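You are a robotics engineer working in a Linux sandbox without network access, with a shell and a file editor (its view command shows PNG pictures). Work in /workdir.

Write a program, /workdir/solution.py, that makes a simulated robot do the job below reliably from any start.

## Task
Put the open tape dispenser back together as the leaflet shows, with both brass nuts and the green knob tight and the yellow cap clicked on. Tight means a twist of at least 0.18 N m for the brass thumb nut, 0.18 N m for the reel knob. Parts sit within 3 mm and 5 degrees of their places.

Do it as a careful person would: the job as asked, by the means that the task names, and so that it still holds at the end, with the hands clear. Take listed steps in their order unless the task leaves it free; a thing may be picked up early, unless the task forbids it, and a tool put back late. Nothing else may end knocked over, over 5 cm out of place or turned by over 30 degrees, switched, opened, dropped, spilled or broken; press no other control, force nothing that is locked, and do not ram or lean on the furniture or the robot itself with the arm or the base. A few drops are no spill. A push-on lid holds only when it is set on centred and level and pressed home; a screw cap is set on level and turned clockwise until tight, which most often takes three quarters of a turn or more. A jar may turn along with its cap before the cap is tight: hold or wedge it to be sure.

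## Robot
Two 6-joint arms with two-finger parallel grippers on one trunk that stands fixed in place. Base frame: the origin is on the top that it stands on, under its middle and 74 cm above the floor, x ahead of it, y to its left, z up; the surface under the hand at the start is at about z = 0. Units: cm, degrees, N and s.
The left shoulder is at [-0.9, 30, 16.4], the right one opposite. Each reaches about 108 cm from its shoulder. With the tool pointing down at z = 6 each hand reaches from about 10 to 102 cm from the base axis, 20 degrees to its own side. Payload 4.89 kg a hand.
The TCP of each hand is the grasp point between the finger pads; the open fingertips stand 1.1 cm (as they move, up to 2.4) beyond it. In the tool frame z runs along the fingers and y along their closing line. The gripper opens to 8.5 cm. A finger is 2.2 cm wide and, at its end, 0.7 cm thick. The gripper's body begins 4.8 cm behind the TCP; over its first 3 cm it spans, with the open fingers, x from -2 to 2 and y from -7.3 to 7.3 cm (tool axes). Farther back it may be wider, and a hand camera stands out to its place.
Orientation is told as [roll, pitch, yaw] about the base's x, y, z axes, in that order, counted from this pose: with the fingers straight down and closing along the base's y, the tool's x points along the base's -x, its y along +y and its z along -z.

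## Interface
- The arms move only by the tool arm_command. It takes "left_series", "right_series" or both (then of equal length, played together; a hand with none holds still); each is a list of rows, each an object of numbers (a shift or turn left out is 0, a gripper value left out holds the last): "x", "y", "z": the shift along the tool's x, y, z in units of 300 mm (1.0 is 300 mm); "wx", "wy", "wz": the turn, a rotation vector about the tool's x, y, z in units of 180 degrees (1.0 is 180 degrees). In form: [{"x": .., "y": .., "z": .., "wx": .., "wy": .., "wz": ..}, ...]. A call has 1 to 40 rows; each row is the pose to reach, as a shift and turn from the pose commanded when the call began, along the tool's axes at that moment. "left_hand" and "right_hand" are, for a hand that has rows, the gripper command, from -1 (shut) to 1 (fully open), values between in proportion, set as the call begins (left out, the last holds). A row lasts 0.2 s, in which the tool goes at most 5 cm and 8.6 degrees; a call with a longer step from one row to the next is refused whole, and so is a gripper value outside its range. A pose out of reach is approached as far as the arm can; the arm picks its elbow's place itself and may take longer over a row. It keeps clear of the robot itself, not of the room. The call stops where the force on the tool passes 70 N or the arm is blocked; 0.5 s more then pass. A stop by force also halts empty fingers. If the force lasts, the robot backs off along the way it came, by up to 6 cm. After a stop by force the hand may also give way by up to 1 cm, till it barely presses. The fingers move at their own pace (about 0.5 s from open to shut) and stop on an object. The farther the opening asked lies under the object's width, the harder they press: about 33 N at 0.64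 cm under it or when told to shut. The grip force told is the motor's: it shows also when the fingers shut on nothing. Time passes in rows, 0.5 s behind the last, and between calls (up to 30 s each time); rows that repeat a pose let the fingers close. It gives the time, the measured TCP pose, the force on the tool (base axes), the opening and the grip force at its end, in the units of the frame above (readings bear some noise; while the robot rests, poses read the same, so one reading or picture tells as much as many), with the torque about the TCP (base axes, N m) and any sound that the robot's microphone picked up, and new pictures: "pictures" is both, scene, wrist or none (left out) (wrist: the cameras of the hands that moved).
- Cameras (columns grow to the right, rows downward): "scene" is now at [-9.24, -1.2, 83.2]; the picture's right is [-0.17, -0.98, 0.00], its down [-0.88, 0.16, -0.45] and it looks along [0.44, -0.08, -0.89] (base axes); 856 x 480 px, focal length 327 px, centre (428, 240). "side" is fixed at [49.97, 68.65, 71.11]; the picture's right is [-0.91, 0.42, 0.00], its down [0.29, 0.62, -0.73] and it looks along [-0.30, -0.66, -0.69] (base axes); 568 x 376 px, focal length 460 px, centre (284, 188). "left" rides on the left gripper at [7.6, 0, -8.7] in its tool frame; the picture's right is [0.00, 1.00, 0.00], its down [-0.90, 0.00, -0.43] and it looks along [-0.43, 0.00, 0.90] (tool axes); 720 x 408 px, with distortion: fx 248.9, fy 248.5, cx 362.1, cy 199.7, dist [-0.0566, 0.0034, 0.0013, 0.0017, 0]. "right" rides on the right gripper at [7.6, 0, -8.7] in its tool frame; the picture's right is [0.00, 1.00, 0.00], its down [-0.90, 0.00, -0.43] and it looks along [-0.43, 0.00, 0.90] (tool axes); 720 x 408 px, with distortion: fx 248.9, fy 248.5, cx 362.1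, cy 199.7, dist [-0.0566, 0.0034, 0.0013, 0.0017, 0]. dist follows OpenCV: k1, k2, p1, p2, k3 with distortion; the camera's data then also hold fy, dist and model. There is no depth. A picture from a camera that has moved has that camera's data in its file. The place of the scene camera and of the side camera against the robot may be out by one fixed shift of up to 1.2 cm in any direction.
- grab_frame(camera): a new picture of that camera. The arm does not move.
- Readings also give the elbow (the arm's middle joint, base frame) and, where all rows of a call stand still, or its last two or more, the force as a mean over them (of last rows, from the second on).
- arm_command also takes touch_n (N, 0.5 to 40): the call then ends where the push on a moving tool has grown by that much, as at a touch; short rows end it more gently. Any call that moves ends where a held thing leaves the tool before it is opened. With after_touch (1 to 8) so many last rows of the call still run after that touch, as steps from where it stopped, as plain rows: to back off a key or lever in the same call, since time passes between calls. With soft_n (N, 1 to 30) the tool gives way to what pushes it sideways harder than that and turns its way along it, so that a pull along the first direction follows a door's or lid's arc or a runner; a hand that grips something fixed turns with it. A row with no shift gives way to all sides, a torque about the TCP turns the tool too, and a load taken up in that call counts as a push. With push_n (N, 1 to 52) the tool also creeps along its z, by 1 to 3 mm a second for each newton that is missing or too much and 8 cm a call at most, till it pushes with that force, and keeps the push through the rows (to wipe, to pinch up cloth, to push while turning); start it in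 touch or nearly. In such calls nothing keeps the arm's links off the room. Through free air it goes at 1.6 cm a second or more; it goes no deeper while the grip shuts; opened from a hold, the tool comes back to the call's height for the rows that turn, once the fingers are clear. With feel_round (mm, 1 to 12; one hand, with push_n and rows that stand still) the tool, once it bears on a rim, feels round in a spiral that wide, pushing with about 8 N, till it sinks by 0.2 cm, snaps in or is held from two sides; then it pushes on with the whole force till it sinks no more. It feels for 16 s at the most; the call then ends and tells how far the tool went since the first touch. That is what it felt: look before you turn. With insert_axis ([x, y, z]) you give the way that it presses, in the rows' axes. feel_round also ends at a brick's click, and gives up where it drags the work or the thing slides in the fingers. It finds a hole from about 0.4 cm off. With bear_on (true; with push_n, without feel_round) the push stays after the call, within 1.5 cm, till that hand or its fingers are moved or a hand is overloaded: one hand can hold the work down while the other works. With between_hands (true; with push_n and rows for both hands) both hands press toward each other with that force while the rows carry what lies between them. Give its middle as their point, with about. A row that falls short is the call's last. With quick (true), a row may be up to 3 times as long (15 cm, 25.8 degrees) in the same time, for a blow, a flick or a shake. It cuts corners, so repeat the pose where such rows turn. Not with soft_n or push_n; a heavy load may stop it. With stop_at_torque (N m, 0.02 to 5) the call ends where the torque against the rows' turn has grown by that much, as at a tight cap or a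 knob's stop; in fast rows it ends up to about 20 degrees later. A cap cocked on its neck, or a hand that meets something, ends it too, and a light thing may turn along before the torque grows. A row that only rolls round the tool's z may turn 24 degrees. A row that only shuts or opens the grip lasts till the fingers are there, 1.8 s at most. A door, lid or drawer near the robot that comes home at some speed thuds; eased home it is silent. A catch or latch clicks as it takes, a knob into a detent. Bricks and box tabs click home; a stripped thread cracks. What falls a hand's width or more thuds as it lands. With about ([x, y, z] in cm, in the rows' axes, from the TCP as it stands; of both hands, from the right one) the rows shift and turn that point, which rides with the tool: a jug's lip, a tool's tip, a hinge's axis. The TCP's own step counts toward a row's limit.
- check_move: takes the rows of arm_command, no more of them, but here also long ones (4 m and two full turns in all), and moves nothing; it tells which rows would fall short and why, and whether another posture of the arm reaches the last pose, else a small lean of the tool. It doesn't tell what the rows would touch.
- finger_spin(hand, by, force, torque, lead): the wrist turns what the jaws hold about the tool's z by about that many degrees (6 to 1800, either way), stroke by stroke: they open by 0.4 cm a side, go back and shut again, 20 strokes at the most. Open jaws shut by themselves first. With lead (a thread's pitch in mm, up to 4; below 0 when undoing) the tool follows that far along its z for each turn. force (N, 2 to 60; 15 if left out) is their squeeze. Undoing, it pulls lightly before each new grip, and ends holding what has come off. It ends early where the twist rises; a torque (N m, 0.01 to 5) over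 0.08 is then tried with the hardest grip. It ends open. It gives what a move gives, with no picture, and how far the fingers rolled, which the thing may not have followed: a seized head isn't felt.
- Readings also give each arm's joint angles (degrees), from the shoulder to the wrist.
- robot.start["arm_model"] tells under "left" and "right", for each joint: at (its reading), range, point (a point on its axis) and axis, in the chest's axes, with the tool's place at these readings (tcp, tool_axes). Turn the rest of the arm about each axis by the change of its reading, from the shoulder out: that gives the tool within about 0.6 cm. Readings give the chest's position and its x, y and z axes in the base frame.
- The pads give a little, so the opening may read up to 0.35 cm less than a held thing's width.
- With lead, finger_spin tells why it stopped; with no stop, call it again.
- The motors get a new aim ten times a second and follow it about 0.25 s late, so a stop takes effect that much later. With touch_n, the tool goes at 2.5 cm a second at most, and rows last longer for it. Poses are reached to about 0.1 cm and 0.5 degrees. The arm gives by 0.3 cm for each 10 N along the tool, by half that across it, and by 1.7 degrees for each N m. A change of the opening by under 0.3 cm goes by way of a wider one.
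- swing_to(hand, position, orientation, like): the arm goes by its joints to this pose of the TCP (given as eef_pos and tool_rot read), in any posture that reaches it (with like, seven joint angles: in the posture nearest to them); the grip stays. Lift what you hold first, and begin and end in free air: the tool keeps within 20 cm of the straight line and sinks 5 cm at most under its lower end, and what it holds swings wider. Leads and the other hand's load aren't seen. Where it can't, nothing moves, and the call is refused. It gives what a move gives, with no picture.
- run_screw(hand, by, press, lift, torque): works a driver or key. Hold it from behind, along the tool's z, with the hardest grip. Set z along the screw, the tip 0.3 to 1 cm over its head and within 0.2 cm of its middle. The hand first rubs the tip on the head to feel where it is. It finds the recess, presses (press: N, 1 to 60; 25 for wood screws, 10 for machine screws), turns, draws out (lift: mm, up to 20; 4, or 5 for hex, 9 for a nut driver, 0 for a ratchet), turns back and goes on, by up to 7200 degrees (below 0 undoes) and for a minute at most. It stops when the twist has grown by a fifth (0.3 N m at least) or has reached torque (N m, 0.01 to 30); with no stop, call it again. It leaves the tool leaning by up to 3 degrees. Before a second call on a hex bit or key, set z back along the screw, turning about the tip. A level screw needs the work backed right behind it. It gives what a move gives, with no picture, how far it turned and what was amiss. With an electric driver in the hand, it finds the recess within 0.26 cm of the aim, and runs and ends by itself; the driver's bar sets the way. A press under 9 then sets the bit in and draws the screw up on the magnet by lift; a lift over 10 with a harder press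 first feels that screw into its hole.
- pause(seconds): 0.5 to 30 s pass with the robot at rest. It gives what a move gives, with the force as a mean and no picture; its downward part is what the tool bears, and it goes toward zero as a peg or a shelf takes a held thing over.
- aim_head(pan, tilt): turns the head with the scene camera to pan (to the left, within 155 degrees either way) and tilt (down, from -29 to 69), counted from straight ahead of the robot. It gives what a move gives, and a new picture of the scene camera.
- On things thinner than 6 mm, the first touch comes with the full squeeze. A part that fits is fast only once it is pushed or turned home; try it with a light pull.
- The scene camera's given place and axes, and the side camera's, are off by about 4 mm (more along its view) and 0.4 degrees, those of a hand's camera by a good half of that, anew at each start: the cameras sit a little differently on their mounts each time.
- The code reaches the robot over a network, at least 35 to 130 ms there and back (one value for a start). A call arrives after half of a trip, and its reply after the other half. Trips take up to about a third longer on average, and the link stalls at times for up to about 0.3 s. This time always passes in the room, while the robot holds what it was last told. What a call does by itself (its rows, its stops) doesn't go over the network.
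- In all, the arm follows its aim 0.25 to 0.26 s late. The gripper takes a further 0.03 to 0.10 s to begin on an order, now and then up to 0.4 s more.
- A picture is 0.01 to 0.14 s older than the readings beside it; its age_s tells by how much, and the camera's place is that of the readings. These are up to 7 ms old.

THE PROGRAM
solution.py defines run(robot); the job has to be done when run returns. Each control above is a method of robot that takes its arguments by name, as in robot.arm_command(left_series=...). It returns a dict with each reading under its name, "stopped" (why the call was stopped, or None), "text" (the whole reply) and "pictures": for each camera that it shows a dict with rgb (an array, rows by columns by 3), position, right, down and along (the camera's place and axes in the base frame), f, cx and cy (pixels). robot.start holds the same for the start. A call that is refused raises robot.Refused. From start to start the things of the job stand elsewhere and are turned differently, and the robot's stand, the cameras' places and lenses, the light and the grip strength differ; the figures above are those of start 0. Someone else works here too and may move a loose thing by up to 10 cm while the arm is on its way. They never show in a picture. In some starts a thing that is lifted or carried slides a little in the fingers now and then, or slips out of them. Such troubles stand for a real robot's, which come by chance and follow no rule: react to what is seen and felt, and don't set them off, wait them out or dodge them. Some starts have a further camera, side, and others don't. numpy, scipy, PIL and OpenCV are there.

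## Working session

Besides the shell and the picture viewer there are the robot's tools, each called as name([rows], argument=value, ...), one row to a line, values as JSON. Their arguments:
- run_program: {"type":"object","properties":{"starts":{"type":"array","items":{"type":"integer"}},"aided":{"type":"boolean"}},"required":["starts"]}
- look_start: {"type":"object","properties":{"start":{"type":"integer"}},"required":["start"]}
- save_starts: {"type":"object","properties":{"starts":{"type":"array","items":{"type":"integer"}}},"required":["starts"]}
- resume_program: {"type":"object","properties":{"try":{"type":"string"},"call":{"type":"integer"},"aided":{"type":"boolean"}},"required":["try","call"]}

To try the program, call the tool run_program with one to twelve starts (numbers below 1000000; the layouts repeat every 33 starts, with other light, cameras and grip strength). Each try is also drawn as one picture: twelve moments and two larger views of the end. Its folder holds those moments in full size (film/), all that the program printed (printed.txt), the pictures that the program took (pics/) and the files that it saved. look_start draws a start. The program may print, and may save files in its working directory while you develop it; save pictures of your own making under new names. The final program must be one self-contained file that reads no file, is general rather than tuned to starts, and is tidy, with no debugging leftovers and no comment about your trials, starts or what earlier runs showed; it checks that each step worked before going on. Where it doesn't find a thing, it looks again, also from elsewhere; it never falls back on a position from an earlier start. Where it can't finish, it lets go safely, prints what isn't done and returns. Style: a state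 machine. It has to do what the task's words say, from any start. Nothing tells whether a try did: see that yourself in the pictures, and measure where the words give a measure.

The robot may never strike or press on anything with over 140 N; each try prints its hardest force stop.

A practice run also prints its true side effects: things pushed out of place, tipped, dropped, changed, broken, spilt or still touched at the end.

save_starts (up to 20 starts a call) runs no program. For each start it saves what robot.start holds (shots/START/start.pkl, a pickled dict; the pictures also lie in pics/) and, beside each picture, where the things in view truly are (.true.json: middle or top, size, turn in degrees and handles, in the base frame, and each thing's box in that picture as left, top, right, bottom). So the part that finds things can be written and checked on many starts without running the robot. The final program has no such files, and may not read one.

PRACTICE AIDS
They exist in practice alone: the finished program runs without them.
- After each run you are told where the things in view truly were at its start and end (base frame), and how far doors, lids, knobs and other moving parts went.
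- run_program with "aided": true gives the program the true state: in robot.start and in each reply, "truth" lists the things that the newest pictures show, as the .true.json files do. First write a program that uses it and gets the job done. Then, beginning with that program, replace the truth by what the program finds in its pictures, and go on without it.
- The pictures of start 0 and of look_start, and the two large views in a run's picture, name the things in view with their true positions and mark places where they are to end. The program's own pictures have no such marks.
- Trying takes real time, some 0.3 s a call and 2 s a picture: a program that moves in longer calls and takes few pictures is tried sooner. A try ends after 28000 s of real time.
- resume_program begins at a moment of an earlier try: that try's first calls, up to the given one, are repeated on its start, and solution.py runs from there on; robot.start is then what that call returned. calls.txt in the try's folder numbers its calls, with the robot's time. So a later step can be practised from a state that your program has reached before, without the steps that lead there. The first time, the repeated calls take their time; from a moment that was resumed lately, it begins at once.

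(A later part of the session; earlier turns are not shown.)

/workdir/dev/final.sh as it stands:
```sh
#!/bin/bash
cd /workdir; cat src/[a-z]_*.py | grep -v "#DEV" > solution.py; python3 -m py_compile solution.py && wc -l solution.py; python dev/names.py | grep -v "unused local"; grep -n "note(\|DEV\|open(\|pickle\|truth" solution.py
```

```bash
cd /workdir; cat src/a_head.py src/e_things.py src/m_rig.py src/n_motion.py
```

```text
"""Reassembles the open tape dispenser with two arms and their hand cameras.

Lengths are in cm, forces in N, and angles in radians unless a name says degrees.
"""
import contextlib
import copy
import functools
import itertools
import re
from collections import Counter
from dataclasses import dataclass
from enum import Enum, auto

import cv2
import numpy as np
from scipy import ndimage
from scipy.spatial.distance import cdist
from scipy.spatial.transform import Rotation

UP = np.array([0.0, 0.0, 1.0])
DEG = np.pi / 180


def unit(v):
    return v / np.maximum(np.linalg.norm(v, axis=-1, keepdims=True), 1e-9)


def turn(rotvec):
    return Rotation.from_rotvec(rotvec).as_matrix()


def angle_between(a, b):
    return Rotation.from_matrix(a.T @ b).magnitude()


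def heading(angle):
    return np.array([np.cos(angle), np.sin(angle), 0 * angle]).T




# ---------------------------------------------------------------- the dispenser and its surroundings

def rectangle(half_x, half_y, z, trim=0.0):
    corners = np.array([[half_x, half_y, z], [-half_x, half_y, z], [-half_x, -half_y, z], [half_x, -half_y, z]])
    return [(a + trim * unit(b - a), b - trim * unit(b - a)) for a, b in zip(corners, np.roll(corners, -1, 0))]


def turned(steps, rims):
    """A round shape from its steps (radius, foot, top), the lowest first, and its rims (height, radius)."""
    return Shape([(0, 0, *step) for step in steps], [(0, 0, *rim) for rim in rims])


def tube(radius, height, bore):
    return turned([(radius, 0, height)], itertools.product((0, height), (radius, bore)))


@dataclass(frozen=True, eq=False)
class Kind:
    """One sort of part, standing on its foot."""
    name: str
    shape: Shape
    radius: float
    height: float
    width: float            # between the pads
    hold: float             # height of the fingertips over its foot
    face: tuple             # radius and height of a ring on its plainest upper face
    tone: tuple             # that face's colour, as `tone` gives it
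    spread: tuple = (0.45, 0.15, 0.15)
    rolls: bool = True      # it can come to rest on its side
    one_way: bool = False   # it works only with the right end up
    band: tuple = None      # from and to which height the pads can hold it, if not all over

    @property
    def middle(self):
        return self.height / 2 * UP

    def rise(self, tilt):
        """The height of its middle over its lowest point when it is tilted."""
        steps = self.shape.posts[:, 2:] if len(self.shape.posts) else np.array([[self.width / 2, 0, self.height]])
        return np.max(steps[:, :1] * np.sin(tilt) + (self.height / 2 - steps[:, 1:]) * np.cos(tilt))


BUSH = Kind("bush", tube(0.8, 0.9, 0.43), 0.8, 0.9, 1.6, 0.2, (0.62, 0.9), (4.8, 0.1, -0.5), (0.6, 0.15, 0.3))
PINCH = Kind("pinch roller", tube(1.19, 3.0, 0.43), 1.19, 3.0, 2.4, 1.0, (0.9, 3.0), (4.7, -0.3, 0.38), (0.6, 0.25, 0.2))
FEED = Kind("feed roller", tube(1.16, 3.0, 0.43), 1.16, 3.0, 2.36, 1.0, (0.8, 3.0), (5.3, 0, 0))
SLEEVE = Kind("sleeve", tube(0.77, 4.0, 0.34), 0.77, 4.0, 1.55, 1.6, (0.55, 4.0), (4.2, -0.04, -0.03))
BAR = Kind("bridge bar", Shape([], [(0, y, 0.6, radius) for y, radius in ((-5.6, 0.35), (-1.23, 0.44), (1.23, 0.44), (5.6, 0.35))],
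                               rectangle(1.3, 6.8, 0.6, trim=0.2), [([-1.3, -6.8, 0], [1.3, 6.8, 0.6])]),
           6.9, 0.6, 2.6, -0.2, (0.6, 0.6), (4.7, 1.0, 0.08), (0.45, 0.35, 0.2), rolls=False)
NUT = Kind("thumb nut", turned([(0.68, 0, 0.6), (1.25, 0.6, 1.5)], [(1.5, 1.25), (1.5, 0.35), (0.6, 1.25), (0, 0.68), (0, 0.35)]),
           1.25, 1.5, 2.55, 0.45, (0.8, 1.5), (4.8, 0.17, -0.72), (0.6, 0.17, 0.35), one_way=True, band=(0.6, 1.5))
SPOOL = Kind("guide spool", turned([(1.3, 0, 0.6), (0.85, 0.6, 3.3), (1.3, 3.3, 3.9)], itertools.product((0, 3.9), (1.3, 0.43))),
             1.3, 3.9, 2.6, 0.3, (0.85, 3.9), (5.35, 0, -0.02))
CAP = Kind("cap", turned([(0.8, 0, 1.2), (0.55, 1.2, 1.5)], [(1.2, 0.8), (0, 0.8), (0, 0.39)]),
           0.8, 1.5, 1.6, 0.35, (0.35, 1.5), (4.9, 0.2, -0.98), (0.45, 0.15, 0.25), one_way=True, band=(0, 1.2))
HUB = Kind("reel hub", turned([(2.17, 0, 0.95), (4.58, 0.95, 1.24), (3.75, 1.24, 2.14), (3.53, 2.14, 2.43), (1.29, 2.43, 4.6)],
                              [(4.6, 1.29), (4.6, 0.43), (2.43, 3.53), (1.24, 4.58), (0, 2.17), (0, 0.43)]),
           4.58, 4.6, 2.58, 2.75, (3.0, 1.24), (4.15, 0, 0), (0.6, 0.15, 0.15), rolls=False, one_way=True, band=(2.43, 4.6))
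ROLL = Kind("tape roll", turned([(5.27, 0, 2.0)], [(2.0, 5.25), (2.0, 3.83), (0, 5.27)]),
            5.27, 2.0, 1.6, 1.2, (4.7, 2.0), (4.8, 1.0, 0.18), (0.45, 0.35, 0.2), rolls=False)
FLANGE = Kind("reel flange", turned([(4.6, 0, 0.3), (1.95, 0.3, 1.5)], [(1.5, 1.92), (1.5, 1.33), (0.3, 4.6)]),
              4.6, 1.5, 3.94, 0.55, (3.2, 0.3), (4.95, -0.02, 0.03), rolls=False, one_way=True, band=(0.3, 1.5))
KNOB = Kind("reel knob", tube(1.71, 1.6, 0.44), 1.71, 1.6, 3.5, 0.4, (1.1, 1.6), (4.65, -0.75, -0.43), (0.45, 0.3, 0.13),
            one_way=True)


@dataclass(frozen=True)
class Shaft:
    """A shaft or stud, in the frame of the case."""
    name: str
    x: float
    y: float
    radius: float
    tip: float


PLATE, CASE_RIM = 5.0, 4.55
PINCH_SHAFT, FEED_SHAFT = Shaft("pinch shaft", -7.8, 1.23, 0.39, 9.55), Shaft("feed shaft", -7.8, -1.23, 0.39, 9.55)
PINCH_STUD, FEED_STUD = Shaft("pinch-side stud", -7.8, 5.6, 0.29, 10.9), Shaft("feed-side stud", -7.8, -5.6, 0.29, 10.9)
GUIDE, SPINDLE = Shaft("guide shaft", -2.6, -5.0, 0.39, 9.85), Shaft("spindle", 5.0, 1.4, 0.39, 11.1)
SHAFTS = (PINCH_SHAFT, FEED_SHAFT, PINCH_STUD, FEED_STUD, GUIDE, SPINDLE)
ROW = Shaft("row of shafts", -7.8, 0.0, 0.0, 10.9)
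CASE = Shape([(shaft.x, shaft.y, shaft.radius, PLATE, shaft.tip - 0.16) for shaft in SHAFTS],
             [(shaft.x, shaft.y, shaft.tip, 0.08 + 0.4 * shaft.radius) for shaft in SHAFTS]
             + [(shaft.x, shaft.y, PLATE, shaft.radius) for shaft in SHAFTS],
             rectangle(10.68, 7.6, CASE_RIM, trim=1.0),
             [([-10.2, -7.15, 0], [10.2, 7.15, PLATE]), ([-10.68, -7.6, 0], [10.68, 7.6, CASE_RIM])])


@dataclass(frozen=True)
class Step:
    """One step of the leaflet: a part goes down a shaft till its foot is at the height of its seat."""
    kind: Kind
    shaft: Shaft
    seat: float
    pitch_mm: float = 0.0
    thread: float = 0.0     # how much of the way is screwed

    def __str__(self):
        return f"{self.kind.name} on the {self.shaft.name}"


STEPS = (Step(BUSH, PINCH_SHAFT, PLATE), Step(BUSH, FEED_SHAFT, PLATE), Step(PINCH, PINCH_SHAFT, 5.9),
         Step(FEED, FEED_SHAFT, 5.9), Step(SLEEVE, PINCH_STUD, PLATE), Step(SLEEVE, FEED_STUD, PLATE),
         Step(BAR, ROW, 9.0), Step(NUT, PINCH_STUD, 9.6, 1.0, 0.5), Step(NUT, FEED_STUD, 9.6, 1.0, 0.5),
         Step(SPOOL, GUIDE, PLATE), Step(CAP, GUIDE, 8.97), Step(HUB, SPINDLE, PLATE), Step(ROLL, SPINDLE, 6.25),
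         Step(FLANGE, SPINDLE, 8.25), Step(KNOB, SPINDLE, 9.7, 1.25, 0.85))

TRAY_TOP, BAR_REST, BIN_TOP = 0.8, 2.0, 13.0
TRAY = Shape([(1.0, y, 0.3, TRAY_TOP, 2.3) for y in (3.0, 8.6)], [], rectangle(10.0, 12.5, TRAY_TOP, trim=0.5),
             [([-10, -12.5, 0], [10, 12.5, TRAY_TOP])] + [([4.9, y - 0.5, 0], [8.7, y + 0.5, BAR_REST]) for y in (-3.4, 3.4)])
LEAFLET_RISE = np.array([np.cos(62 * DEG), 0, np.sin(62 * DEG)])
LEAFLET = Shape([], [], [([0, y, 0], [0, y + 14, 0]) for y in (-21, -7, 7)]
                + [([0, y, 0], [0, y, 0] + 20 * LEAFLET_RISE) for y in (-21, 21)],
                [([x, -21, 0], [20, 21, z + 0.3]) for x, _, z in np.arange(0.0, 31.0, 1.0)[:, None] * LEAFLET_RISE]
                + [([20, -150, 0], [40, 150, 150])])
# ---------------------------------------------------------------- driving the arms

ROW_SHIFT, ROW_TURN, ROWS_PER_CALL = 4.7, 8.2 * DEG, 40


class Dropped(Exception):
    """A held part has left the fingers."""


class Arm:
    """What is known of one arm: its measured pose, the pose last commanded, and its camera's correction."""

    def __init__(self, hand, reply):
        self.hand, self.mount = hand, np.zeros(6)
        self.read(reply)
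        self.resync()

    def read(self, reply):
        self.tcp = np.array(reply[self.hand + "_eef_pos"], float)
        self.axes = Rotation.from_euler("xyz", reply[self.hand + "_tool_rot"], degrees=True).as_matrix() @ POINTING_DOWN
        self.opening = reply[self.hand + "_gripper_width"]

    def resync(self):
        self.aim = (self.tcp.copy(), self.axes.copy())

    @property
    def stance(self):
        return stance_of(self.hand, *self.aim)

    def rows(self, poses):
        tcp, axes = self.aim
        return [dict(zip(("x", "y", "z", "wx", "wy", "wz"),
                         map(float, [*(p - tcp) @ axes / 30, *Rotation.from_matrix(axes.T @ r).as_rotvec() / np.pi])))
                for p, r in poses]


def straight(start, end, shift=ROW_SHIFT, turn_step=ROW_TURN):
    """Rows along a straight line from one pose to another."""
    rotvec = Rotation.from_matrix(end[1] @ start[1].T).as_rotvec()
    count = int(np.ceil(max(np.linalg.norm(end[0] - start[0]) / shift, np.linalg.norm(rotvec) / turn_step, 1e-6)))
    return [(start[0] + (end[0] - start[0]) * k, turn(rotvec * k) @ start[1]) for k in np.arange(1, count + 1) / count]


def sweep(start, end, hand):
    """Stances, a row apart, that swing the arm round its own foot from one stance to another."""
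    shares = np.linspace(0, 1, 13)
    poses = [pose_of(hand, start + (end - start) * k) for k in shares]
    effort = np.cumsum([0] + [max(np.linalg.norm(b[0] - a[0]) / ROW_SHIFT, angle_between(a[1], b[1]) / ROW_TURN, 1e-6)
                              for a, b in zip(poses, poses[1:])])
    marks = np.linspace(0, effort[-1], int(np.ceil(effort[-1])) + 1)[1:]
    return [start + (end - start) * k for k in np.interp(marks, effort, shares)]


class Rig:
    """The robot's controls, with the bookkeeping of poses."""

    def __init__(self, robot):
        self.robot = robot
        self.arms = {hand: Arm(hand, robot.start) for hand in HANDS}
        self.cap_clicked = False

    def call(self, control, **arguments):
        reply = getattr(self.robot, control)(**arguments)
        for arm in self.arms.values():
            arm.read(reply)
        for sound in re.findall(r"\b(snap|pop)\b", reply["text"]):
            self.cap_clicked = sound == "snap"
        if "left the tool" in reply["text"]:
            for arm in self.arms.values():
                arm.resync()
            raise Dropped("a part left the fingers")
        return reply

    def follow(self, paths, openings=None, **options):
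        """Plays rows of poses for one hand or both; the reply's "complete" tells whether all were reached."""
        length = max(map(len, paths.values()))
        paths = {hand: path + path[-1:] * (length - len(path)) for hand, path in paths.items()}
        grips = {hand + "_hand": float(np.clip(2 * opening / FULL_OPENING - 1, -1, 1))
                 for hand, opening in (openings or {}).items() if opening is not None}
        for first in range(0, length, ROWS_PER_CALL):
            chunk = {hand: path[first:first + ROWS_PER_CALL] for hand, path in paths.items()}
            series = {hand + "_series": self.arms[hand].rows(path) for hand, path in chunk.items()}
            reply = self.call("arm_command", **series, **grips, **options)
            reply["complete"] = not reply["stopped"] and "out of reach" not in reply["text"]
            for hand, path in chunk.items():
                arm = self.arms[hand]
                arm.aim = path[-1]
                if not reply["complete"] or "push_n" in options or np.linalg.norm(arm.tcp - arm.aim[0]) > 0.6:
                    arm.resync()
            if not reply["complete"]:
                break
        return reply

    def balls(self, hand):
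        return arm_balls(hand, self.arms[hand].stance)

    def look(self, hand):
        picture = self.robot.grab_frame(camera=hand)["pictures"][hand]
        in_the_way = np.vstack([HEAD_POLE + [0, 0, 0, 1.5], *self.balls(hand)[:2], *self.balls(other(hand))])
        return View(hand, picture, self.arms[hand].mount, self.arms[hand].opening, in_the_way)


# ---------------------------------------------------------------- finding a way

SURE_GAP = 2.8
TALLEST_THING, TALLEST_LOOSE_PART = 11.4, 5.5
PARKING = [np.array([azimuth * DEG, 44.0, 42.0, np.pi / 2, 0, 0]) for azimuth in (50, 90, 125, 160)]
PARKED_BALLS = {hand: [np.vstack(arm_balls(hand, stance)) for stance in PARKING[2:]] for hand in HANDS}


class NoWay(Exception):
    """An arm cannot get where it is asked to."""


def robot_gap(hand, stance, other_stance=None):
    """How far an arm stays from itself, the head's pole and the other arm (parked, if no stance is given)."""
    if not in_range(stance):
        return -9.0
    upper, fore, lower = arm_balls(hand, stance)
    moving = np.vstack([upper[5:], fore, lower])
    parked = PARKED_BALLS[other(hand)] if other_stance is None else [np.vstack(arm_balls(other(hand), other_stance))]
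    return min(max(gap(moving, balls) for balls in parked), gap(moving, HEAD_POLE),
               gap(lower[3:], np.vstack([upper, fore[:8]])), gap(lower[:3], upper))


def covering_balls(part, tcp, axes):
    """Balls, in tool axes, that cover a held part."""
    points = (part.world(part.shape.points[::4]) - tcp) @ axes
    return np.column_stack([points, np.full(len(points), 0.3)])


class Mover:
    """Moves the arms through free air: over all loose things, and clear of the robot and the fixtures."""

    def __init__(self, rig, solids):
        self.rig, self.solids = rig, solids
        self.load = {hand: np.zeros((0, 4)) for hand in HANDS}

    def balls(self, hand, stance, opening):
        """Balls that cover the forearm, the hand and its load."""
        tcp, axes = pose_of(hand, stance)
        tips = [[0, side * (opening / 2 + 0.4), z, radius] for side in (1, -1) for z, radius in ((1.2, 1.3), (-2, 2.4))]
        carried = np.vstack([tips, self.load[hand]])
        return np.vstack([*arm_balls(hand, stance)[1:], np.column_stack([tcp + carried[:, :3] @ axes.T, carried[:, 3]])])

    def air_gap(self, hand, stance, opening, level=TALLEST_THING):
        """How far an arm and its load stay from the solids and above a level."""
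        balls = self.balls(hand, stance, opening)
        return (np.minimum(room_distance(balls[:, :3], self.solids), balls[:, 2] - level) - balls[:, 3]).min()

    def route(self, hand, goal, opening, other_stance):
        """Stances that lead to the goal, first up, then across and then down; None if there are none."""
        start = self.rig.arms[hand].stance
        at_ends = min(SURE_GAP, robot_gap(hand, start, other_stance), robot_gap(hand, goal, other_stance))
        needs = (1.3, at_ends - 0.3), (0.3, at_ends - 1.2)
        lowest = [(self.balls(hand, stance, opening) @ [0, 0, 1, -1]).min() for stance in (start, goal)]
        for (air_need, robot_need), height, reach, upright in itertools.product(needs, (1.4, 6, 12, 19), (0, 42, 54), (False, True)):
            first, last = (stance + [0, 0, max(TALLEST_THING + height - z, 0), 0, 0, 0] for stance, z in zip((start, goal), lowest))
            between = [np.array([stance[0], reach or stance[1], stance[2], *((np.pi / 2, 0) if upright else stance[3:5]), stance[5]])
                       for stance in (first, last)]
            corners = [start, first, *between, last, goal]
            legs = [sweep(a, b, hand) if np.abs(a - b).max() > 1e-6 else [] for a, b in zip(corners, corners[1:])]
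            if (all(self.air_gap(hand, stance, opening) > air_need for stance in sum(legs[1:4], []))
                    and all(robot_gap(hand, stance, other_stance) > robot_need for stance in sum(legs, []))):
                return sum(legs, []) or [goal]
        return None

    def play(self, hand, stances, opening=None, settle=0):
        poses = [pose_of(hand, stance) for stance in stances]
        reply = self.rig.follow({hand: poses + poses[-1:] * settle}, {hand: opening})
        if not reply["complete"]:
            raise NoWay(reply["stopped"] or "out of reach")

    def travel(self, hand, pose, opening=None, onward=(), settle=2):
        """Takes a hand to a pose, first parking the other arm out of the way of that and the onward poses."""
        arm, idle = self.rig.arms[hand], self.rig.arms[other(hand)]
        goals, width = [stance_of(hand, *each) for each in (pose, *onward)], max(arm.opening, opening or 0)
        places = sorted((place for place in PARKING if robot_gap(idle.hand, place, arm.stance) > 2),
                        key=lambda place: abs(place[0] - idle.stance[0])) + [idle.stance]
        gaps = [min(SURE_GAP, *(robot_gap(hand, goal, place) for goal in goals)) for place in places]
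        for choice in np.argsort(-np.round(gaps, 1), kind="stable"):
            way = gaps[choice] > 0 and self.route(hand, goals[0], width, places[choice])
            if way and not np.allclose(places[choice], idle.stance, atol=0.1):
                retreat = self.route(idle.hand, places[choice], idle.opening, arm.stance)
                if not retreat:
                    continue
                self.play(idle.hand, retreat)
            if way:
                return self.play(hand, way, opening, settle)
        raise NoWay("no free way")

    def line(self, hand, pose, opening=None, settle=0, shift=ROW_SHIFT, **options):
        """Moves a hand along a straight line, without any check."""
        poses = straight(self.rig.arms[hand].aim, pose, shift)
        return self.rig.follow({hand: poses + poses[-1:] * settle}, {hand: opening}, **options)

    def draw_in(self):
        """Brings both hands up and back toward their own shoulders, away from whatever stands ahead."""
        paths = {}
        for hand, arm in self.rig.arms.items():
            goal = arm.stance
            goal[1:3] = min(goal[1], 44), max(goal[2], 42)
            paths[hand] = [pose_of(hand, stance) for stance in sweep(arm.stance, goal, hand)]
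        self.rig.follow(paths)

    def peek(self, hand, poses, opening=None):
        """A view from the first of these poses that the hand can reach, or None."""
        for pose in poses:
            stance = stance_of(hand, *pose)
            if robot_gap(hand, stance) > SURE_GAP and self.air_gap(hand, stance, opening or 0, TALLEST_LOOSE_PART) > 1:
                with contextlib.suppress(NoWay):
                    self.travel(hand, pose, opening)
                    return self.rig.look(hand)
        return None


def eye_poses(target, distance, yaw, tilt):
    """Tool poses from which the camera has the target above the fingers: the one asked for, then ever less like it."""
    changes = itertools.product((0, 7, 14), (0, 20, -20, 40, -40, 70, -70), (0, 25, -25))
    for farther, swing, lean in sorted(changes, key=lambda change: np.abs(change) @ [1 / 4, 1 / 40, 1 / 13]):
        axes = tool_axes(yaw + swing * DEG, tilt + lean * DEG)
        yield target - axes @ (CAMERA_PLACE + (distance + farther) * unit(np.array([-0.24, 0, 1]))), axes


def in_sight(point, pose, bodies):
    """Whether the hand's camera, with the tool at this pose, sees a point past these bodies."""
    eye = pose[0] + pose[1] @ CAMERA_PLACE
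    return not any(body.hides(point[None], eye)[0] for body in bodies)
```

```bash
cd /workdir; dev/final.sh; cp -r src dev/src_036
```

```text
1778 solution.py
undefined []
unused ['_', 'run']
```

run_program(starts=[150,151,152,153,154,155,156,157,158,159,160,161])

```text
start 150: the program ran to its end; ended at 1141 s after 383 calls; force stops 0; side effects: none; picture: runs/036_start150/film.png
truly, at the start (base frame, cm): open dispenser case middle [32.8, -1.5, 5.6], turned 82.0 degrees; pillar sleeve middle [45.1, 27.6, 2.0], turned 18.0 degrees; brass bush middle [48.4, 23.8, 0.5], turned 35.0 degrees; pillar sleeve middle [28.8, 41.5, 0.7], turned -176.0 degrees; ribbed feed roller middle [18.2, 44.4, 1.5], turned -166.0 degrees; rubber pinch roller middle [35.8, 22.2, 2.3], turned 48.0 degrees; bridge bar middle [40.7, 27.0, 2.3], turned 0.0 degrees; guide spool middle [46.9, 8.6, 2.0], turned 4.0 degrees; reel hub middle [36.2, -19.5, 2.3], turned -89.0 degrees; small tape roll middle [40.2, -32.6, 1.0], turned 106.0 degrees; reel flange middle [25.8, -32.4, 0.8], turned 27.0 degrees; brass thumb nut middle [28.5, 25.2, 1.6], turned 169.0 degrees; brass thumb nut middle [13.5, 25.2, 0.8], turned 43.0 degrees; shaft cap middle [13.1, -9.4, 0.7], turned 178.0 degrees; reel knob middle [16.9, -1.3, 0.8], turned 162.0 degrees; dispenser leaflet middle [62.9, 0.3, 13.3], turned -85.0 degrees
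truly, at the end (base frame, cm): open dispenser case middle [32.6, -1.5, 5.6], turned 82.0 degrees; brass bush middle [32.7, -9.3, 5.5], turned 105.0 degrees; pillar sleeve middle [26.0, -8.4, 7.0], turned -29.0 degrees; brass bush middle [30.3, -9.0, 5.5], turned 57.0 degrees; pillar sleeve middle [37.1, -9.9, 7.0], turned -162.0 degrees; ribbed feed roller middle [32.7, -9.3, 7.4], turned -98.0 degrees; rubber pinch roller middle [30.3, -9.0, 7.4], turned 34.0 degrees; bridge bar middle [31.5, -9.2, 9.3], turned 83.0 degrees; guide spool middle [37.2, -4.8, 7.0], turned 34.0 degrees; reel hub middle [31.9, 3.6, 7.3], turned -56.0 degrees; small tape roll middle [31.8, 3.5, 7.3], turned 168.0 degrees; reel flange middle [32.0, 3.6, 9.0], turned 59.0 degrees; brass thumb nut middle [37.1, -10.0, 10.3], turned 127.0 degrees; brass thumb nut middle [26.0, -8.5, 10.3], turned -44.0 degrees; shaft cap middle [37.2, -4.7, 9.7], turned 163.0 degrees; reel knob middle [31.9, 3.7, 10.6], turned -166.0 degrees
The dispenser is put together.

start 151: the program ran to its end; ended at 1229 s after 406 calls; force stops 0; side effects: none; picture: runs/036_start151/film.png
truly, at the start (base frame, cm): open dispenser case middle [23.4, 1.1, 5.6], turned -88.0 degrees; brass bush middle [22.2, 31.2, 1.3], turned -89.0 degrees; pillar sleeve middle [40.8, 24.8, 2.0], turned 132.0 degrees; brass bush middle [38.4, 20.1, 0.5], turned 137.0 degrees; pillar sleeve middle [36.3, 14.0, 2.0], turned -19.0 degrees; ribbed feed roller middle [36.0, 46.9, 1.5], turned -62.0 degrees; rubber pinch roller middle [20.0, 23.6, 2.3], turned -64.0 degrees; bridge bar middle [30.7, 32.0, 2.3], turned 0.0 degrees; guide spool middle [14.2, -15.6, 2.0], turned 103.0 degrees; reel hub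 middle [24.1, -24.1, 2.3], turned 6.0 degrees; small tape roll middle [26.9, -38.0, 1.0], turned -151.0 degrees; reel flange middle [3.6, -12.3, 0.8], turned -14.0 degrees; brass thumb nut middle [36.1, -3.2, 0.8], turned -118.0 degrees; brass thumb nut middle [38.8, 8.4, 0.8], turned -80.0 degrees; shaft cap middle [10.8, -30.0, 0.7], turned -18.0 degrees; reel knob middle [7.0, 10.9, 0.8], turned -171.0 degrees
truly, at the end (base frame, cm): open dispenser case middle [23.0, 1.2, 5.6], turned -87.0 degrees; brass bush middle [21.4, 8.9, 5.5], turned -155.0 degrees; pillar sleeve middle [17.0, 8.7, 7.0], turned 106.0 degrees; pillar sleeve middle [28.2, 9.2, 7.0], turned -18.0 degrees; ribbed feed roller middle [21.4, 8.9, 7.4], turned -70.0 degrees; rubber pinch roller middle [23.8, 9.0, 7.4], turned -110.0 degrees; bridge bar middle [22.5, 8.9, 9.3], turned -87.0 degrees; guide spool middle [17.9, 3.5, 7.0], turned 88.0 degrees; reel hub middle [24.6, -3.8, 7.3], turned 6.0 degrees; small tape roll middle [24.6, -3.8, 7.3], turned -121.0 degrees; reel flange middle [24.6, -3.8, 9.0], turned -29.0 degrees; brass thumb nut middle [17.0, 8.7, 10.3], turned -144.0 degrees; brass thumb nut middle [28.2, 9.2, 10.3], turned -75.0 degrees; shaft cap middle [17.9, 3.5, 9.7], turned 49.0 degrees; reel knob middle [24.6, -3.8, 10.6], turned -155.0 degrees; dispenser leaflet middle [54.2, 5.0, 13.3], turned -90.0 degrees
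Trouble in align, with 12 steps to go: a part left the fingers
The dispenser is put together.

start 152: the program ran to its end; ended at 1154 s after 344 calls; force stops 0; side effects: none; picture: runs/036_start152/film.png
truly, at the start (base frame, cm): open dispenser case middle [35.8, -11.3, 5.6], turned 152.0 degrees; brass bush middle [43.1, 5.2, 1.3], turned 102.0 degrees; pillar sleeve middle [46.4, 21.4, 2.0], turned -17.0 degrees; brass bush middle [32.6, 23.6, 1.3], turned 11.0 degrees; pillar sleeve middle [48.2, 3.7, 2.0], turned -48.0 degrees; ribbed feed roller middle [15.4, 10.9, 1.5], turned 95.0 degrees; rubber pinch roller middle [36.6, 29.2, 2.3], turned 89.0 degrees; bridge bar middle [40.7, 17.0, 2.3], turned 0.0 degrees; guide spool middle [18.6, -37.9, 2.0], turned -119.0 degrees; reel hub middle [44.1, -30.2, 2.3], turned -85.0 degrees; small tape roll middle [48.6, -43.4, 1.0], turned 78.0 degrees; reel flange middle [28.8, -31.6, 0.8], turned -75.0 degrees; brass thumb nut middle [13.4, -4.7, 0.8], turned 96.0 degrees; brass thumb nut middle [12.4, 0.8, 0.8], turned -52.0 degrees; reel knob middle [30.4, -41.2, 0.8], turned -129.0 degrees; dispenser leaflet middle [62.0, -5.8, 13.3], turned -86.0 degrees
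truly, at the end (base frame, cm): open dispenser case middle [35.5, -11.2, 5.6], turned 152.0 degrees; brass bush middle [42.9, -13.8, 5.5], turned 130.0 degrees; pillar sleeve middle [39.7, -19.9, 7.0], turned -48.0 degrees; brass bush middle [41.8, -16.0, 5.5], turned 15.0 degrees; pillar sleeve middle [45.0, -10.0, 7.0], turned -62.0 degrees; ribbed feed roller middle [42.9, -13.8, 7.4], turned 95.0 degrees; rubber pinch roller middle [41.8, -16.0, 7.4], turned -30.0 degrees; bridge bar middle [42.3, -14.9, 9.3], turned -28.0 degrees; guide spool middle [40.2, -8.1, 7.0], turned 106.0 degrees; reel hub middle [30.4, -10.1, 7.3], turned -54.0 degrees; small tape roll middle [30.4, -10.0, 7.3], turned 138.0 degrees; reel flange middle [30.4, -10.0, 9.0], turned -75.0 degrees; brass thumb nut middle [39.7, -19.9, 10.3], turned 0.0 degrees; brass thumb nut middle [45.0, -10.0, 10.3], turned -134.0 degrees; reel knob middle [30.4, -10.1, 10.6], turned -115.0 degrees
The dispenser is put together.

start 153: the program ran to its end; ended at 1155 s after 395 calls; force stops 0; side effects: none; picture: runs/036_start153/film.png
truly, at the start (base frame, cm): open dispenser case middle [41.1, -2.8, 5.6], turned 178.0 degrees; brass bush middle [28.3, 17.5, 1.3], turned -170.0 degrees; pillar sleeve middle [24.6, 3.9, 2.0], turned -163.0 degrees; brass bush middle [26.6, -8.4, 0.5], turned -10.0 degrees; pillar sleeve middle [38.5, 37.0, 0.7], turned -167.0 degrees; ribbed feed roller middle [33.5, 41.5, 1.5], turned -72.0 degrees; rubber pinch roller middle [49.7, 11.4, 1.5], turned -111.0 degrees; bridge bar middle [40.7, 22.0, 2.3], turned 0.0 degrees; guide spool middle [20.5, -6.1, 2.0], turned 65.0 degrees; reel hub middle [28.1, -19.6, 2.3], turned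 -77.0 degrees; small tape roll middle [40.1, -44.2, 1.0], turned -146.0 degrees; reel flange middle [25.0, -38.6, 0.8], turned -102.0 degrees; brass thumb nut middle [16.5, 8.2, 0.8], turned 84.0 degrees; brass thumb nut middle [43.2, 10.7, 1.6], turned 163.0 degrees; shaft cap middle [45.3, -29.3, 0.7], turned -155.0 degrees; reel knob middle [43.7, -21.2, 0.8], turned 14.0 degrees
truly, at the end (base frame, cm): open dispenser case middle [40.9, -2.8, 5.6], turned 179.0 degrees; brass bush middle [48.7, -4.3, 5.5], turned 113.0 degrees; pillar sleeve middle [48.6, -8.6, 7.0], turned -176.0 degrees; brass bush middle [48.8, -1.8, 5.5], turned 65.0 degrees; pillar sleeve middle [48.9, 2.6, 7.0], turned 128.0 degrees; ribbed feed roller middle [48.8, -1.8, 7.4], turned -164.0 degrees; rubber pinch roller middle [48.7, -4.3, 7.4], turned -170.0 degrees; bridge bar middle [48.7, -2.9, 9.3], turned -1.0 degrees; guide spool middle [43.6, 2.1, 7.0], turned 20.0 degrees; reel hub middle [35.9, -4.1, 7.3], turned -62.0 degrees; small tape roll middle [35.9, -4.1, 7.3], turned -70.0 degrees; reel flange middle [35.9, -4.0, 9.0], turned -87.0 degrees; brass thumb nut middle [48.6, -8.6, 10.3], turned 88.0 degrees; brass thumb nut middle [48.9, 2.6, 10.3], turned -178.0 degrees; shaft cap middle [43.7, 2.1, 9.7], turned -111.0 degrees; reel knob middle [35.9, -4.1, 10.6], turned -5.0 degrees
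Trouble in align, with 12 steps to go: a part left the fingers
The dispenser is put together.

start 154: the program ran to its end; ended at 1015 s after 320 calls; force stops 0; side effects: none; picture: runs/036_start154/film.png
truly, at the start (base frame, cm): open dispenser case middle [38.9, 4.3, 5.6], turned -91.0 degrees; brass bush middle [27.7, 28.5, 1.3], turned 93.0 degrees; pillar sleeve middle [44.2, 47.1, 2.0], turned -87.0 degrees; brass bush middle [33.5, 25.3, 1.3], turned -133.0 degrees; pillar sleeve middle [50.2, 22.9, 2.0], turned -108.0 degrees; ribbed feed roller middle [50.7, 3.3, 1.5], turned 136.0 degrees; rubber pinch roller middle [21.3, 35.3, 1.5], turned -72.0 degrees; bridge bar middle [40.7, 32.0, 2.3], turned 0.0 degrees; guide spool middle [46.5, -11.2, 2.0], turned 109.0 degrees; reel hub middle [37.3, -22.6, 2.3], turned -85.0 degrees; small tape roll middle [50.9, -25.7, 1.0], turned 174.0 degrees; reel flange middle [24.2, -16.5, 0.8], turned 140.0 degrees; brass thumb nut middle [16.6, 5.9, 0.8], turned 94.0 degrees; brass thumb nut middle [6.0, 15.1, 0.8], turned 87.0 degrees; shaft cap middle [28.2, -27.7, 0.7], turned -44.0 degrees; reel knob middle [24.9, -35.6, 0.8], turned -82.0 degrees
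truly, at the end (base frame, cm): open dispenser case middle [38.7, 4.3, 5.6], turned -92.0 degrees; brass bush middle [37.6, 12.1, 5.5], turned 22.0 degrees; pillar sleeve middle [33.3, 12.2, 7.0], turned -133.0 degrees; brass bush middle [40.1, 12.0, 5.5], turned -131.0 degrees; pillar sleeve middle [44.5, 11.9, 7.0], turned -126.0 degrees; ribbed feed roller middle [37.6, 12.1, 7.4], turned 151.0 degrees; rubber pinch roller middle [40.1, 12.0, 7.4], turned -151.0 degrees; bridge bar middle [38.9, 12.1, 9.3], turned -91.0 degrees; guide spool middle [33.8, 7.0, 7.0], turned 64.0 degrees; reel hub middle [39.9, -0.8, 7.3], turned -72.0 degrees; small tape roll middle [39.9, -0.9, 7.3], turned -139.0 degrees; reel flange middle [39.9, -0.8, 9.0], turned 139.0 degrees; brass thumb nut middle [33.3, 12.2, 10.3], turned 111.0 degrees; brass thumb nut middle [44.5, 11.9, 10.3], turned -2.0 degrees; shaft cap middle [33.7, 7.0, 9.7], turned -11.0 degrees; reel knob middle [39.9, -0.8, 10.6], turned -50.0 degrees
The dispenser is put together.

start 155: the program ran to its end; ended at 966 s after 308 calls; force stops 0; side effects: none; picture: runs/036_start155/film.png
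truly, at the start (base frame, cm): open dispenser case middle [35.1, -13.3, 5.6], turned -92.0 degrees; brass bush middle [35.6, 3.1, 1.3], turned 97.0 degrees; pillar sleeve middle [49.1, 10.0, 2.0], turned -164.0 degrees; brass bush middle [46.1, -1.2, 0.5], turned 103.0 degrees; pillar sleeve middle [11.2, 6.9, 2.0], turned 138.0 degrees; ribbed feed roller middle [39.8, 27.7, 1.5], turned -35.0 degrees; rubber pinch roller middle [15.2, 28.6, 1.5], turned -177.0 degrees; bridge bar middle [40.7, 12.0, 2.3], turned 0.0 degrees; guide spool middle [15.7, -28.5, 2.0], turned -54.0 degrees; reel hub middle [18.6, -18.1, 2.3], turned -2.0 degrees; small tape roll middle [45.1, -53.0, 1.0], turned -71.0 degrees; reel flange middle [16.8, -57.0, 0.8], turned -3.0 degrees; brass thumb nut middle [13.6, -2.4, 0.8], turned -61.0 degrees; brass thumb nut middle [46.7, -9.2, 0.8], turned -86.0 degrees; shaft cap middle [36.8, -28.3, 0.7], turned -23.0 degrees; reel knob middle [43.0, -33.8, 0.8], turned -32.0 degrees
truly, at the end (base frame, cm): open dispenser case middle [34.8, -13.4, 5.6], turned -93.0 degrees; pillar sleeve middle [40.8, -5.8, 7.0], turned 165.0 degrees; pillar sleeve middle [29.6, -5.4, 7.0], turned 153.0 degrees; ribbed feed roller middle [34.0, -5.6, 7.4], turned -36.0 degrees; rubber pinch roller middle [36.4, -5.7, 7.4], turned 122.0 degrees; bridge bar middle [35.1, -5.6, 9.3], turned 87.0 degrees; guide spool middle [30.0, -10.6, 7.0], turned -71.0 degrees; reel hub middle [36.0, -18.5, 7.3], turned -11.0 degrees; small tape roll middle [36.1, -18.5, 7.3], turned -10.0 degrees; reel flange middle [36.0, -18.6, 9.0], turned 57.0 degrees; brass thumb nut middle [29.6, -5.4, 10.3], turned -133.0 degrees; brass thumb nut middle [40.8, -5.9, 10.3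], turned -114.0 degrees; shaft cap middle [29.9, -10.6, 9.7], turned -70.0 degrees; reel knob middle [36.0, -18.5, 10.6], turned -74.0 degrees; dispenser leaflet middle [62.7, -18.2, 13.3], turned -97.0 degrees; roller bin middle [60.8, 41.0, 6.3], turned -88.0 degrees
The dispenser is put together.

start 156: the program ran to its end; ended at 1156 s after 373 calls; force stops 0; side effects: none; picture: runs/036_start156/film.png
truly, at the start (base frame, cm): open dispenser case middle [40.2, -4.1, 5.6], turned 151.0 degrees; brass bush middle [23.9, 1.4, 0.5], turned 103.0 degrees; pillar sleeve middle [23.1, 35.4, 2.0], turned 98.0 degrees; brass bush middle [31.6, 34.2, 1.3], turned 103.0 degrees; pillar sleeve middle [32.8, 41.6, 2.0], turned 39.0 degrees; ribbed feed roller middle [49.1, 26.1, 1.5], turned -108.0 degrees; rubber pinch roller middle [11.6, 6.6, 1.5], turned -16.0 degrees; bridge bar middle [40.7, 22.0, 2.3], turned 0.0 degrees; guide spool middle [20.4, -8.7, 2.0], turned 122.0 degrees; reel hub middle [29.8, -22.7, 2.3], turned 87.0 degrees; small tape roll middle [50.7, -35.5, 1.0], turned -110.0 degrees; reel flange middle [18.0, -32.9, 0.8], turned 92.0 degrees; brass thumb nut middle [16.3, 30.4, 0.8], turned 118.0 degrees; brass thumb nut middle [21.8, -13.9, 0.8], turned -17.0 degrees; shaft cap middle [28.7, -44.9, 0.7], turned 136.0 degrees; reel knob middle [45.3, -51.5, 0.8], turned -48.0 degrees
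truly, at the end (base frame, cm): open dispenser case middle [40.0, -4.4, 5.6], turned 151.0 degrees; brass bush middle [46.3, -9.2, 5.5], turned 103.0 degrees; pillar sleeve middle [44.1, -13.1, 7.0], turned 50.0 degrees; brass bush middle [47.4, -7.0, 5.5], turned 81.0 degrees; pillar sleeve middle [49.5, -3.2, 7.0], turned -64.0 degrees; ribbed feed roller middle [47.4, -7.0, 7.4], turned 146.0 degrees; rubber pinch roller middle [46.3, -9.2, 7.4], turned -31.0 degrees; bridge bar middle [46.9, -8.2, 9.3], turned -29.0 degrees; guide spool middle [44.7, -1.2, 7.0], turned 48.0 degrees; reel hub middle [35.0, -3.2, 7.3], turned 106.0 degrees; small tape roll middle [34.9, -3.2, 7.3], turned -44.0 degrees; reel flange middle [35.0, -3.2, 9.0], turned 152.0 degrees; brass thumb nut middle [49.6, -3.3, 10.3], turned -5.0 degrees; brass thumb nut middle [44.1, -13.1, 10.3], turned -117.0 degrees; shaft cap middle [44.7, -1.3, 9.7], turned -168.0 degrees; reel knob middle [35.0, -3.2, 10.6], turned -22.0 degrees
The dispenser is put together.

start 157: the program ran to its end; ended at 1157 s after 378 calls; force stops 0; side effects: none; picture: runs/036_start157/film.png
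truly, at the start (base frame, cm): open dispenser case middle [34.8, -10.0, 5.6], turned -90.0 degrees; brass bush middle [22.3, 1.4, 0.5], turned -141.0 degrees; pillar sleeve middle [38.7, 5.6, 2.8], turned 138.0 degrees; brass bush middle [35.1, 15.9, 1.3], turned 128.0 degrees; pillar sleeve middle [47.3, 15.7, 2.0], turned -28.0 degrees; ribbed feed roller middle [35.4, 29.5, 2.3], turned 17.0 degrees; rubber pinch roller middle [22.2, 31.9, 1.5], turned 107.0 degrees; bridge bar middle [40.7, 17.2, 2.3], turned 0.0 degrees; guide spool middle [43.8, -29.8, 2.0], turned -40.0 degrees; reel hub middle [7.7, -13.8, 2.3], turned -9.0 degrees; small tape roll middle [42.1, -39.8, 1.0], turned 171.0 degrees; reel flange middle [20.6, -47.8, 0.8], turned -110.0 degrees; brass thumb nut middle [17.0, 11.6, 0.8], turned -173.0 degrees; brass thumb nut middle [23.8, -2.9, 0.8], turned -162.0 degrees; shaft cap middle [17.8, -12.3, 0.7], turned -120.0 degrees; reel knob middle [47.4, -10.7, 0.8], turned 37.0 degrees
truly, at the end (base frame, cm): open dispenser case middle [34.5, -10.2, 5.6], turned -90.0 degrees; brass bush middle [33.3, -2.4, 5.5], turned -111.0 degrees; pillar sleeve middle [28.9, -2.4, 7.0], turned 139.0 degrees; brass bush middle [35.7, -2.4, 5.5], turned 154.0 degrees; pillar sleeve middle [40.1, -2.4, 7.0], turned -59.0 degrees; ribbed feed roller middle [33.3, -2.4, 7.4], turned 17.0 degrees; rubber pinch roller middle [35.7, -2.4, 7.4], turned 57.0 degrees; bridge bar middle [34.5, -2.4, 9.3], turned 90.0 degrees; guide spool middle [29.5, -7.6, 7.0], turned 32.0 degrees; reel hub middle [36.0, -15.1, 7.3], turned -57.0 degrees; small tape roll middle [35.9, -15.2, 7.3], turned -145.0 degrees; reel flange middle [36.0, -15.1, 9.0], turned -155.0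 degrees; brass thumb nut middle [40.1, -2.4, 10.3], turned -154.0 degrees; brass thumb nut middle [28.9, -2.4, 10.3], turned 171.0 degrees; shaft cap middle [29.5, -7.6, 9.7], turned -136.0 degrees; reel knob middle [36.0, -15.2, 10.6], turned 38.0 degrees
The dispenser is put together.

start 158: the program ran to its end; ended at 1524 s after 528 calls; force stops 0; side effects: none; picture: runs/036_start158/film.png
truly, at the start (base frame, cm): open dispenser case middle [32.3, -5.3, 5.6], turned -176.0 degrees; brass bush middle [16.8, 21.7, 0.5], turned -104.0 degrees; pillar sleeve middle [48.4, 0.7, 2.0], turned -94.0 degrees; brass bush middle [39.5, 8.9, 0.8], turned 15.0 degrees; pillar sleeve middle [24.3, 38.0, 2.0], turned -1.0 degrees; ribbed feed roller middle [17.7, 30.6, 1.5], turned 173.0 degrees; rubber pinch roller middle [39.2, 42.9, 1.5], turned -43.0 degrees; bridge bar middle [40.7, 22.0, 2.3], turned 0.0 degrees; guide spool middle [18.1, -9.3, 2.0], turned -96.0 degrees; reel hub middle [24.9, -27.2, 2.3], turned 103.0 degrees; small tape roll middle [56.4, -39.1, 1.0], turned 89.0 degrees; reel flange middle [21.0, -41.4, 0.8], turned 23.0 degrees; brass thumb nut middle [32.4, 11.0, 1.6], turned 144.0 degrees; brass thumb nut middle [38.2, 31.7, 1.6], turned -93.0 degrees; shaft cap middle [35.1, -17.7, 0.7], turned 3.0 degrees; reel knob middle [44.3, -47.0, 0.8], turned 52.0 degrees
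truly, at the end (base frame, cm): open dispenser case middle [32.2, -5.4, 5.6], turned -174.0 degrees; pillar sleeve middle [39.4, 0.9, 7.0], turned -94.0 degrees; pillar sleeve middle [40.5, -10.3, 7.0], turned -15.0 degrees; ribbed feed roller middle [39.8, -3.4, 7.4], turned -68.0 degrees; rubber pinch roller middle [40.1, -5.9, 7.4], turned -131.0 degrees; bridge bar middle [40.0, -4.7, 9.3], turned 6.0 degrees; guide spool middle [34.3, -0.2, 7.0], turned -96.0 degrees; reel hub middle [27.4, -7.3, 7.3], turned 119.0 degrees; small tape roll middle [27.4, -7.4, 7.3], turned -80.0 degrees; reel flange middle [27.4, -7.3, 9.0], turned -40.0 degrees; brass thumb nut middle [39.4, 0.9, 10.3], turned 133.0 degrees; brass thumb nut middle [40.5, -10.2, 10.3], turned -130.0 degrees; shaft cap middle [34.3, -0.2, 9.7], turned -30.0 degrees; reel knob middle [27.4, -7.3, 10.6], turned 68.0 degrees; roller bin middle [60.8, 51.0, 6.3], turned -88.0 degrees; tape roll middle [63.8, 93.0, 3.0], turned -40.0 degrees
Trouble in align, with 12 steps to go: a part left the fingers
Trouble in align, with 3 steps to go: a part left the fingers
Trouble in align, with 1 steps to go: a part left the fingers
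The dispenser is put together.

start 159: the program ran to its end; ended at 1156 s after 336 calls; force stops 0; side effects: none; picture: runs/036_start159/film.png
truly, at the start (base frame, cm): open dispenser case middle [41.4, -4.2, 5.6], turned -81.0 degrees; brass bush middle [27.1, 12.5, 1.3], turned 19.0 degrees; pillar sleeve middle [13.9, 10.5, 2.0], turned -110.0 degrees; brass bush middle [15.6, 1.6, 0.5], turned 154.0 degrees; pillar sleeve middle [15.7, 29.4, 2.0], turned -17.0 degrees; ribbed feed roller middle [28.1, -7.9, 1.5], turned -45.0 degrees; rubber pinch roller middle [35.4, 27.4, 2.3], turned 179.0 degrees; bridge bar middle [40.7, 22.0, 2.3], turned 0.0 degrees; guide spool middle [27.6, 0.5, 2.0], turned 76.0 degrees; reel hub middle [31.2, -28.0, 2.3], turned -25.0 degrees; small tape roll middle [35.6, -44.2, 1.0], turned 147.0 degrees; reel flange middle [10.7, -19.1, 0.8], turned 115.0 degrees; brass thumb nut middle [18.4, 22.1, 0.8], turned -148.0 degrees; brass thumb nut middle [30.0, 29.8, 1.6], turned 126.0 degrees; shaft cap middle [34.6, -18.7, 0.7], turned 91.0 degrees; reel knob middle [17.6, -5.5, 0.8], turned 166.0 degrees
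truly, at the end (base frame, cm): open dispenser case middle [41.0, -4.3, 5.6], turned -82.0 degrees; brass bush middle [41.1, 3.6, 5.5], turned 74.0 degrees; pillar sleeve middle [45.4, 4.3, 7.0], turned -105.0 degrees; brass bush middle [38.6, 3.2, 5.5], turned -150.0 degrees; pillar sleeve middle [34.3, 2.6, 7.0], turned -74.0 degrees; ribbed feed roller middle [38.6, 3.2, 7.4], turned -75.0 degrees; rubber pinch roller middle [41.1, 3.6, 7.4], turned 102.0 degrees; bridge bar middle [39.9, 3.4, 9.3], turned 98.0 degrees; guide spool middle [35.6, -2.4, 7.0], turned 16.0 degrees; reel hub middle [43.1, -9.0, 7.3], turned 8.0 degrees; small tape roll middle [43.0, -9.0, 7.3], turned -138.0 degrees; reel flange middle [43.1, -8.9, 9.0], turned 145.0 degrees; brass thumb nut middle [45.4, 4.3, 10.3], turned 123.0 degrees; brass thumb nut middle [34.3, 2.6, 10.3], turned 54.0 degrees; shaft cap middle [35.7, -2.4, 9.7], turned 60.0 degrees; reel knob middle [43.1, -9.0, 10.6], turned 95.0 degrees
The dispenser is put together.

start 160: the program ran to its end; ended at 1015 s after 317 calls; force stops 0; side effects: none; picture: runs/036_start160/film.png
truly, at the start (base frame, cm): open dispenser case middle [39.4, -3.9, 5.6], turned 174.0 degrees; brass bush middle [47.3, 11.6, 0.5], turned -72.0 degrees; pillar sleeve middle [30.4, 31.1, 2.8], turned -89.0 degrees; brass bush middle [17.1, 5.2, 0.5], turned -15.0 degrees; pillar sleeve middle [13.9, 28.9, 2.0], turned -142.0 degrees; ribbed feed roller middle [24.9, -1.2, 1.5], turned 166.0 degrees; rubber pinch roller middle [49.6, 16.7, 1.5], turned 106.0 degrees; bridge bar middle [40.7, 22.0, 2.3], turned 0.0 degrees; guide spool middle [48.4, -41.1, 2.0], turned -156.0 degrees; reel hub middle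 [31.4, -24.8, 2.3], turned 91.0 degrees; small tape roll middle [45.5, -30.1, 1.0], turned -105.0 degrees; reel flange middle [14.9, -21.6, 0.8], turned 47.0 degrees; brass thumb nut middle [22.8, 38.5, 0.8], turned 103.0 degrees; brass thumb nut middle [20.8, -9.6, 0.8], turned -7.0 degrees; shaft cap middle [37.0, -16.5, 0.7], turned 116.0 degrees; reel knob middle [18.5, -37.0, 0.8], turned 46.0 degrees
truly, at the end (base frame, cm): open dispenser case middle [39.0, -4.0, 5.6], turned 173.0 degrees; brass bush middle [46.7, -6.1, 5.5], turned -29.0 degrees; pillar sleeve middle [47.5, 0.7, 7.0], turned -150.0 degrees; brass bush middle [47.0, -3.7, 5.5], turned -72.0 degrees; pillar sleeve middle [46.1, -10.5, 7.0], turned 172.0 degrees; ribbed feed roller middle [47.0, -3.7, 7.4], turned -114.0 degrees; rubber pinch roller middle [46.6, -6.1, 7.4], turned 45.0 degrees; bridge bar middle [46.7, -4.9, 9.3], turned -7.0 degrees; guide spool middle [42.2, 0.6, 7.0], turned -141.0 degrees; reel hub middle [33.9, -4.8, 7.3], turned 121.0 degrees; small tape roll middle [33.8, -4.7, 7.3], turned -58.0 degrees; reel flange middle [33.9, -4.8, 9.0], turned 61.0 degrees; brass thumb nut middle [47.4, 0.6, 10.3], turned 16.0 degrees; brass thumb nut middle [46.1, -10.5, 10.3], turned -78.0 degrees; shaft cap middle [42.2, 0.6, 9.7], turned 101.0 degrees; reel knob middle [33.9, -4.8, 10.6], turned 17.0 degrees
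The dispenser is put together.

start 161: the program ran to its end; ended at 1218 s after 388 calls; force stops 0; side effects: none; picture: runs/036_start161/film.png
truly, at the start (base frame, cm): open dispenser case middle [25.6, 5.8, 5.6], turned -89.0 degrees; brass bush middle [34.6, 26.5, 0.5], turned 130.0 degrees; pillar sleeve middle [16.3, 47.9, 2.0], turned 111.0 degrees; brass bush middle [13.9, 8.9, 0.5], turned 90.0 degrees; pillar sleeve middle [11.1, 4.5, 2.0], turned 50.0 degrees; ribbed feed roller middle [20.4, 36.5, 2.3], turned -38.0 degrees; rubber pinch roller middle [12.2, 29.6, 1.5], turned -77.0 degrees; bridge bar middle [30.7, 32.0, 2.3], turned 0.0 degrees; guide spool middle [12.6, -3.0, 2.0], turned -108.0 degrees; reel hub middle [33.3, -14.4, 2.3], turned -82.0 degrees; small tape roll middle [31.7, -32.5, 1.0], turned 64.0 degrees; reel flange middle [5.3, -15.3, 0.8], turned 13.0 degrees; brass thumb nut middle [40.5, 16.6, 0.8], turned 70.0 degrees; brass thumb nut middle [21.0, 26.9, 1.6], turned 160.0 degrees; shaft cap middle [37.8, 1.2, 0.7], turned 103.0 degrees; reel knob middle [38.4, 8.7, 0.8], turned 100.0 degrees
truly, at the end (base frame, cm): open dispenser case middle [25.3, 5.8, 5.6], turned -87.0 degrees; brass bush middle [26.2, 13.6, 5.5], turned 116.0 degrees; pillar sleeve middle [30.6, 13.8, 7.0], turned 172.0 degrees; brass bush middle [23.8, 13.5, 5.5], turned 69.0 degrees; pillar sleeve middle [19.4, 13.4, 7.0], turned 35.0 degrees; ribbed feed roller middle [23.8, 13.5, 7.4], turned -158.0 degrees; rubber pinch roller middle [26.2, 13.6, 7.4], turned -107.0 degrees; bridge bar middle [25.0, 13.5, 9.3], turned -88.0 degrees; guide spool middle [20.2, 8.1, 7.0], turned -60.0 degrees; reel hub middle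 [27.0, 0.9, 7.3], turned -65.0 degrees; small tape roll middle [26.9, 0.8, 7.3], turned 79.0 degrees; reel flange middle [26.9, 0.9, 9.0], turned 60.0 degrees; brass thumb nut middle [30.6, 13.8, 10.3], turned 60.0 degrees; brass thumb nut middle [19.4, 13.3, 10.3], turned 106.0 degrees; shaft cap middle [20.2, 8.1, 9.7], turned 88.0 degrees; reel knob middle [27.0, 0.8, 10.6], turned 73.0 degrees
The dispenser is put together.
```

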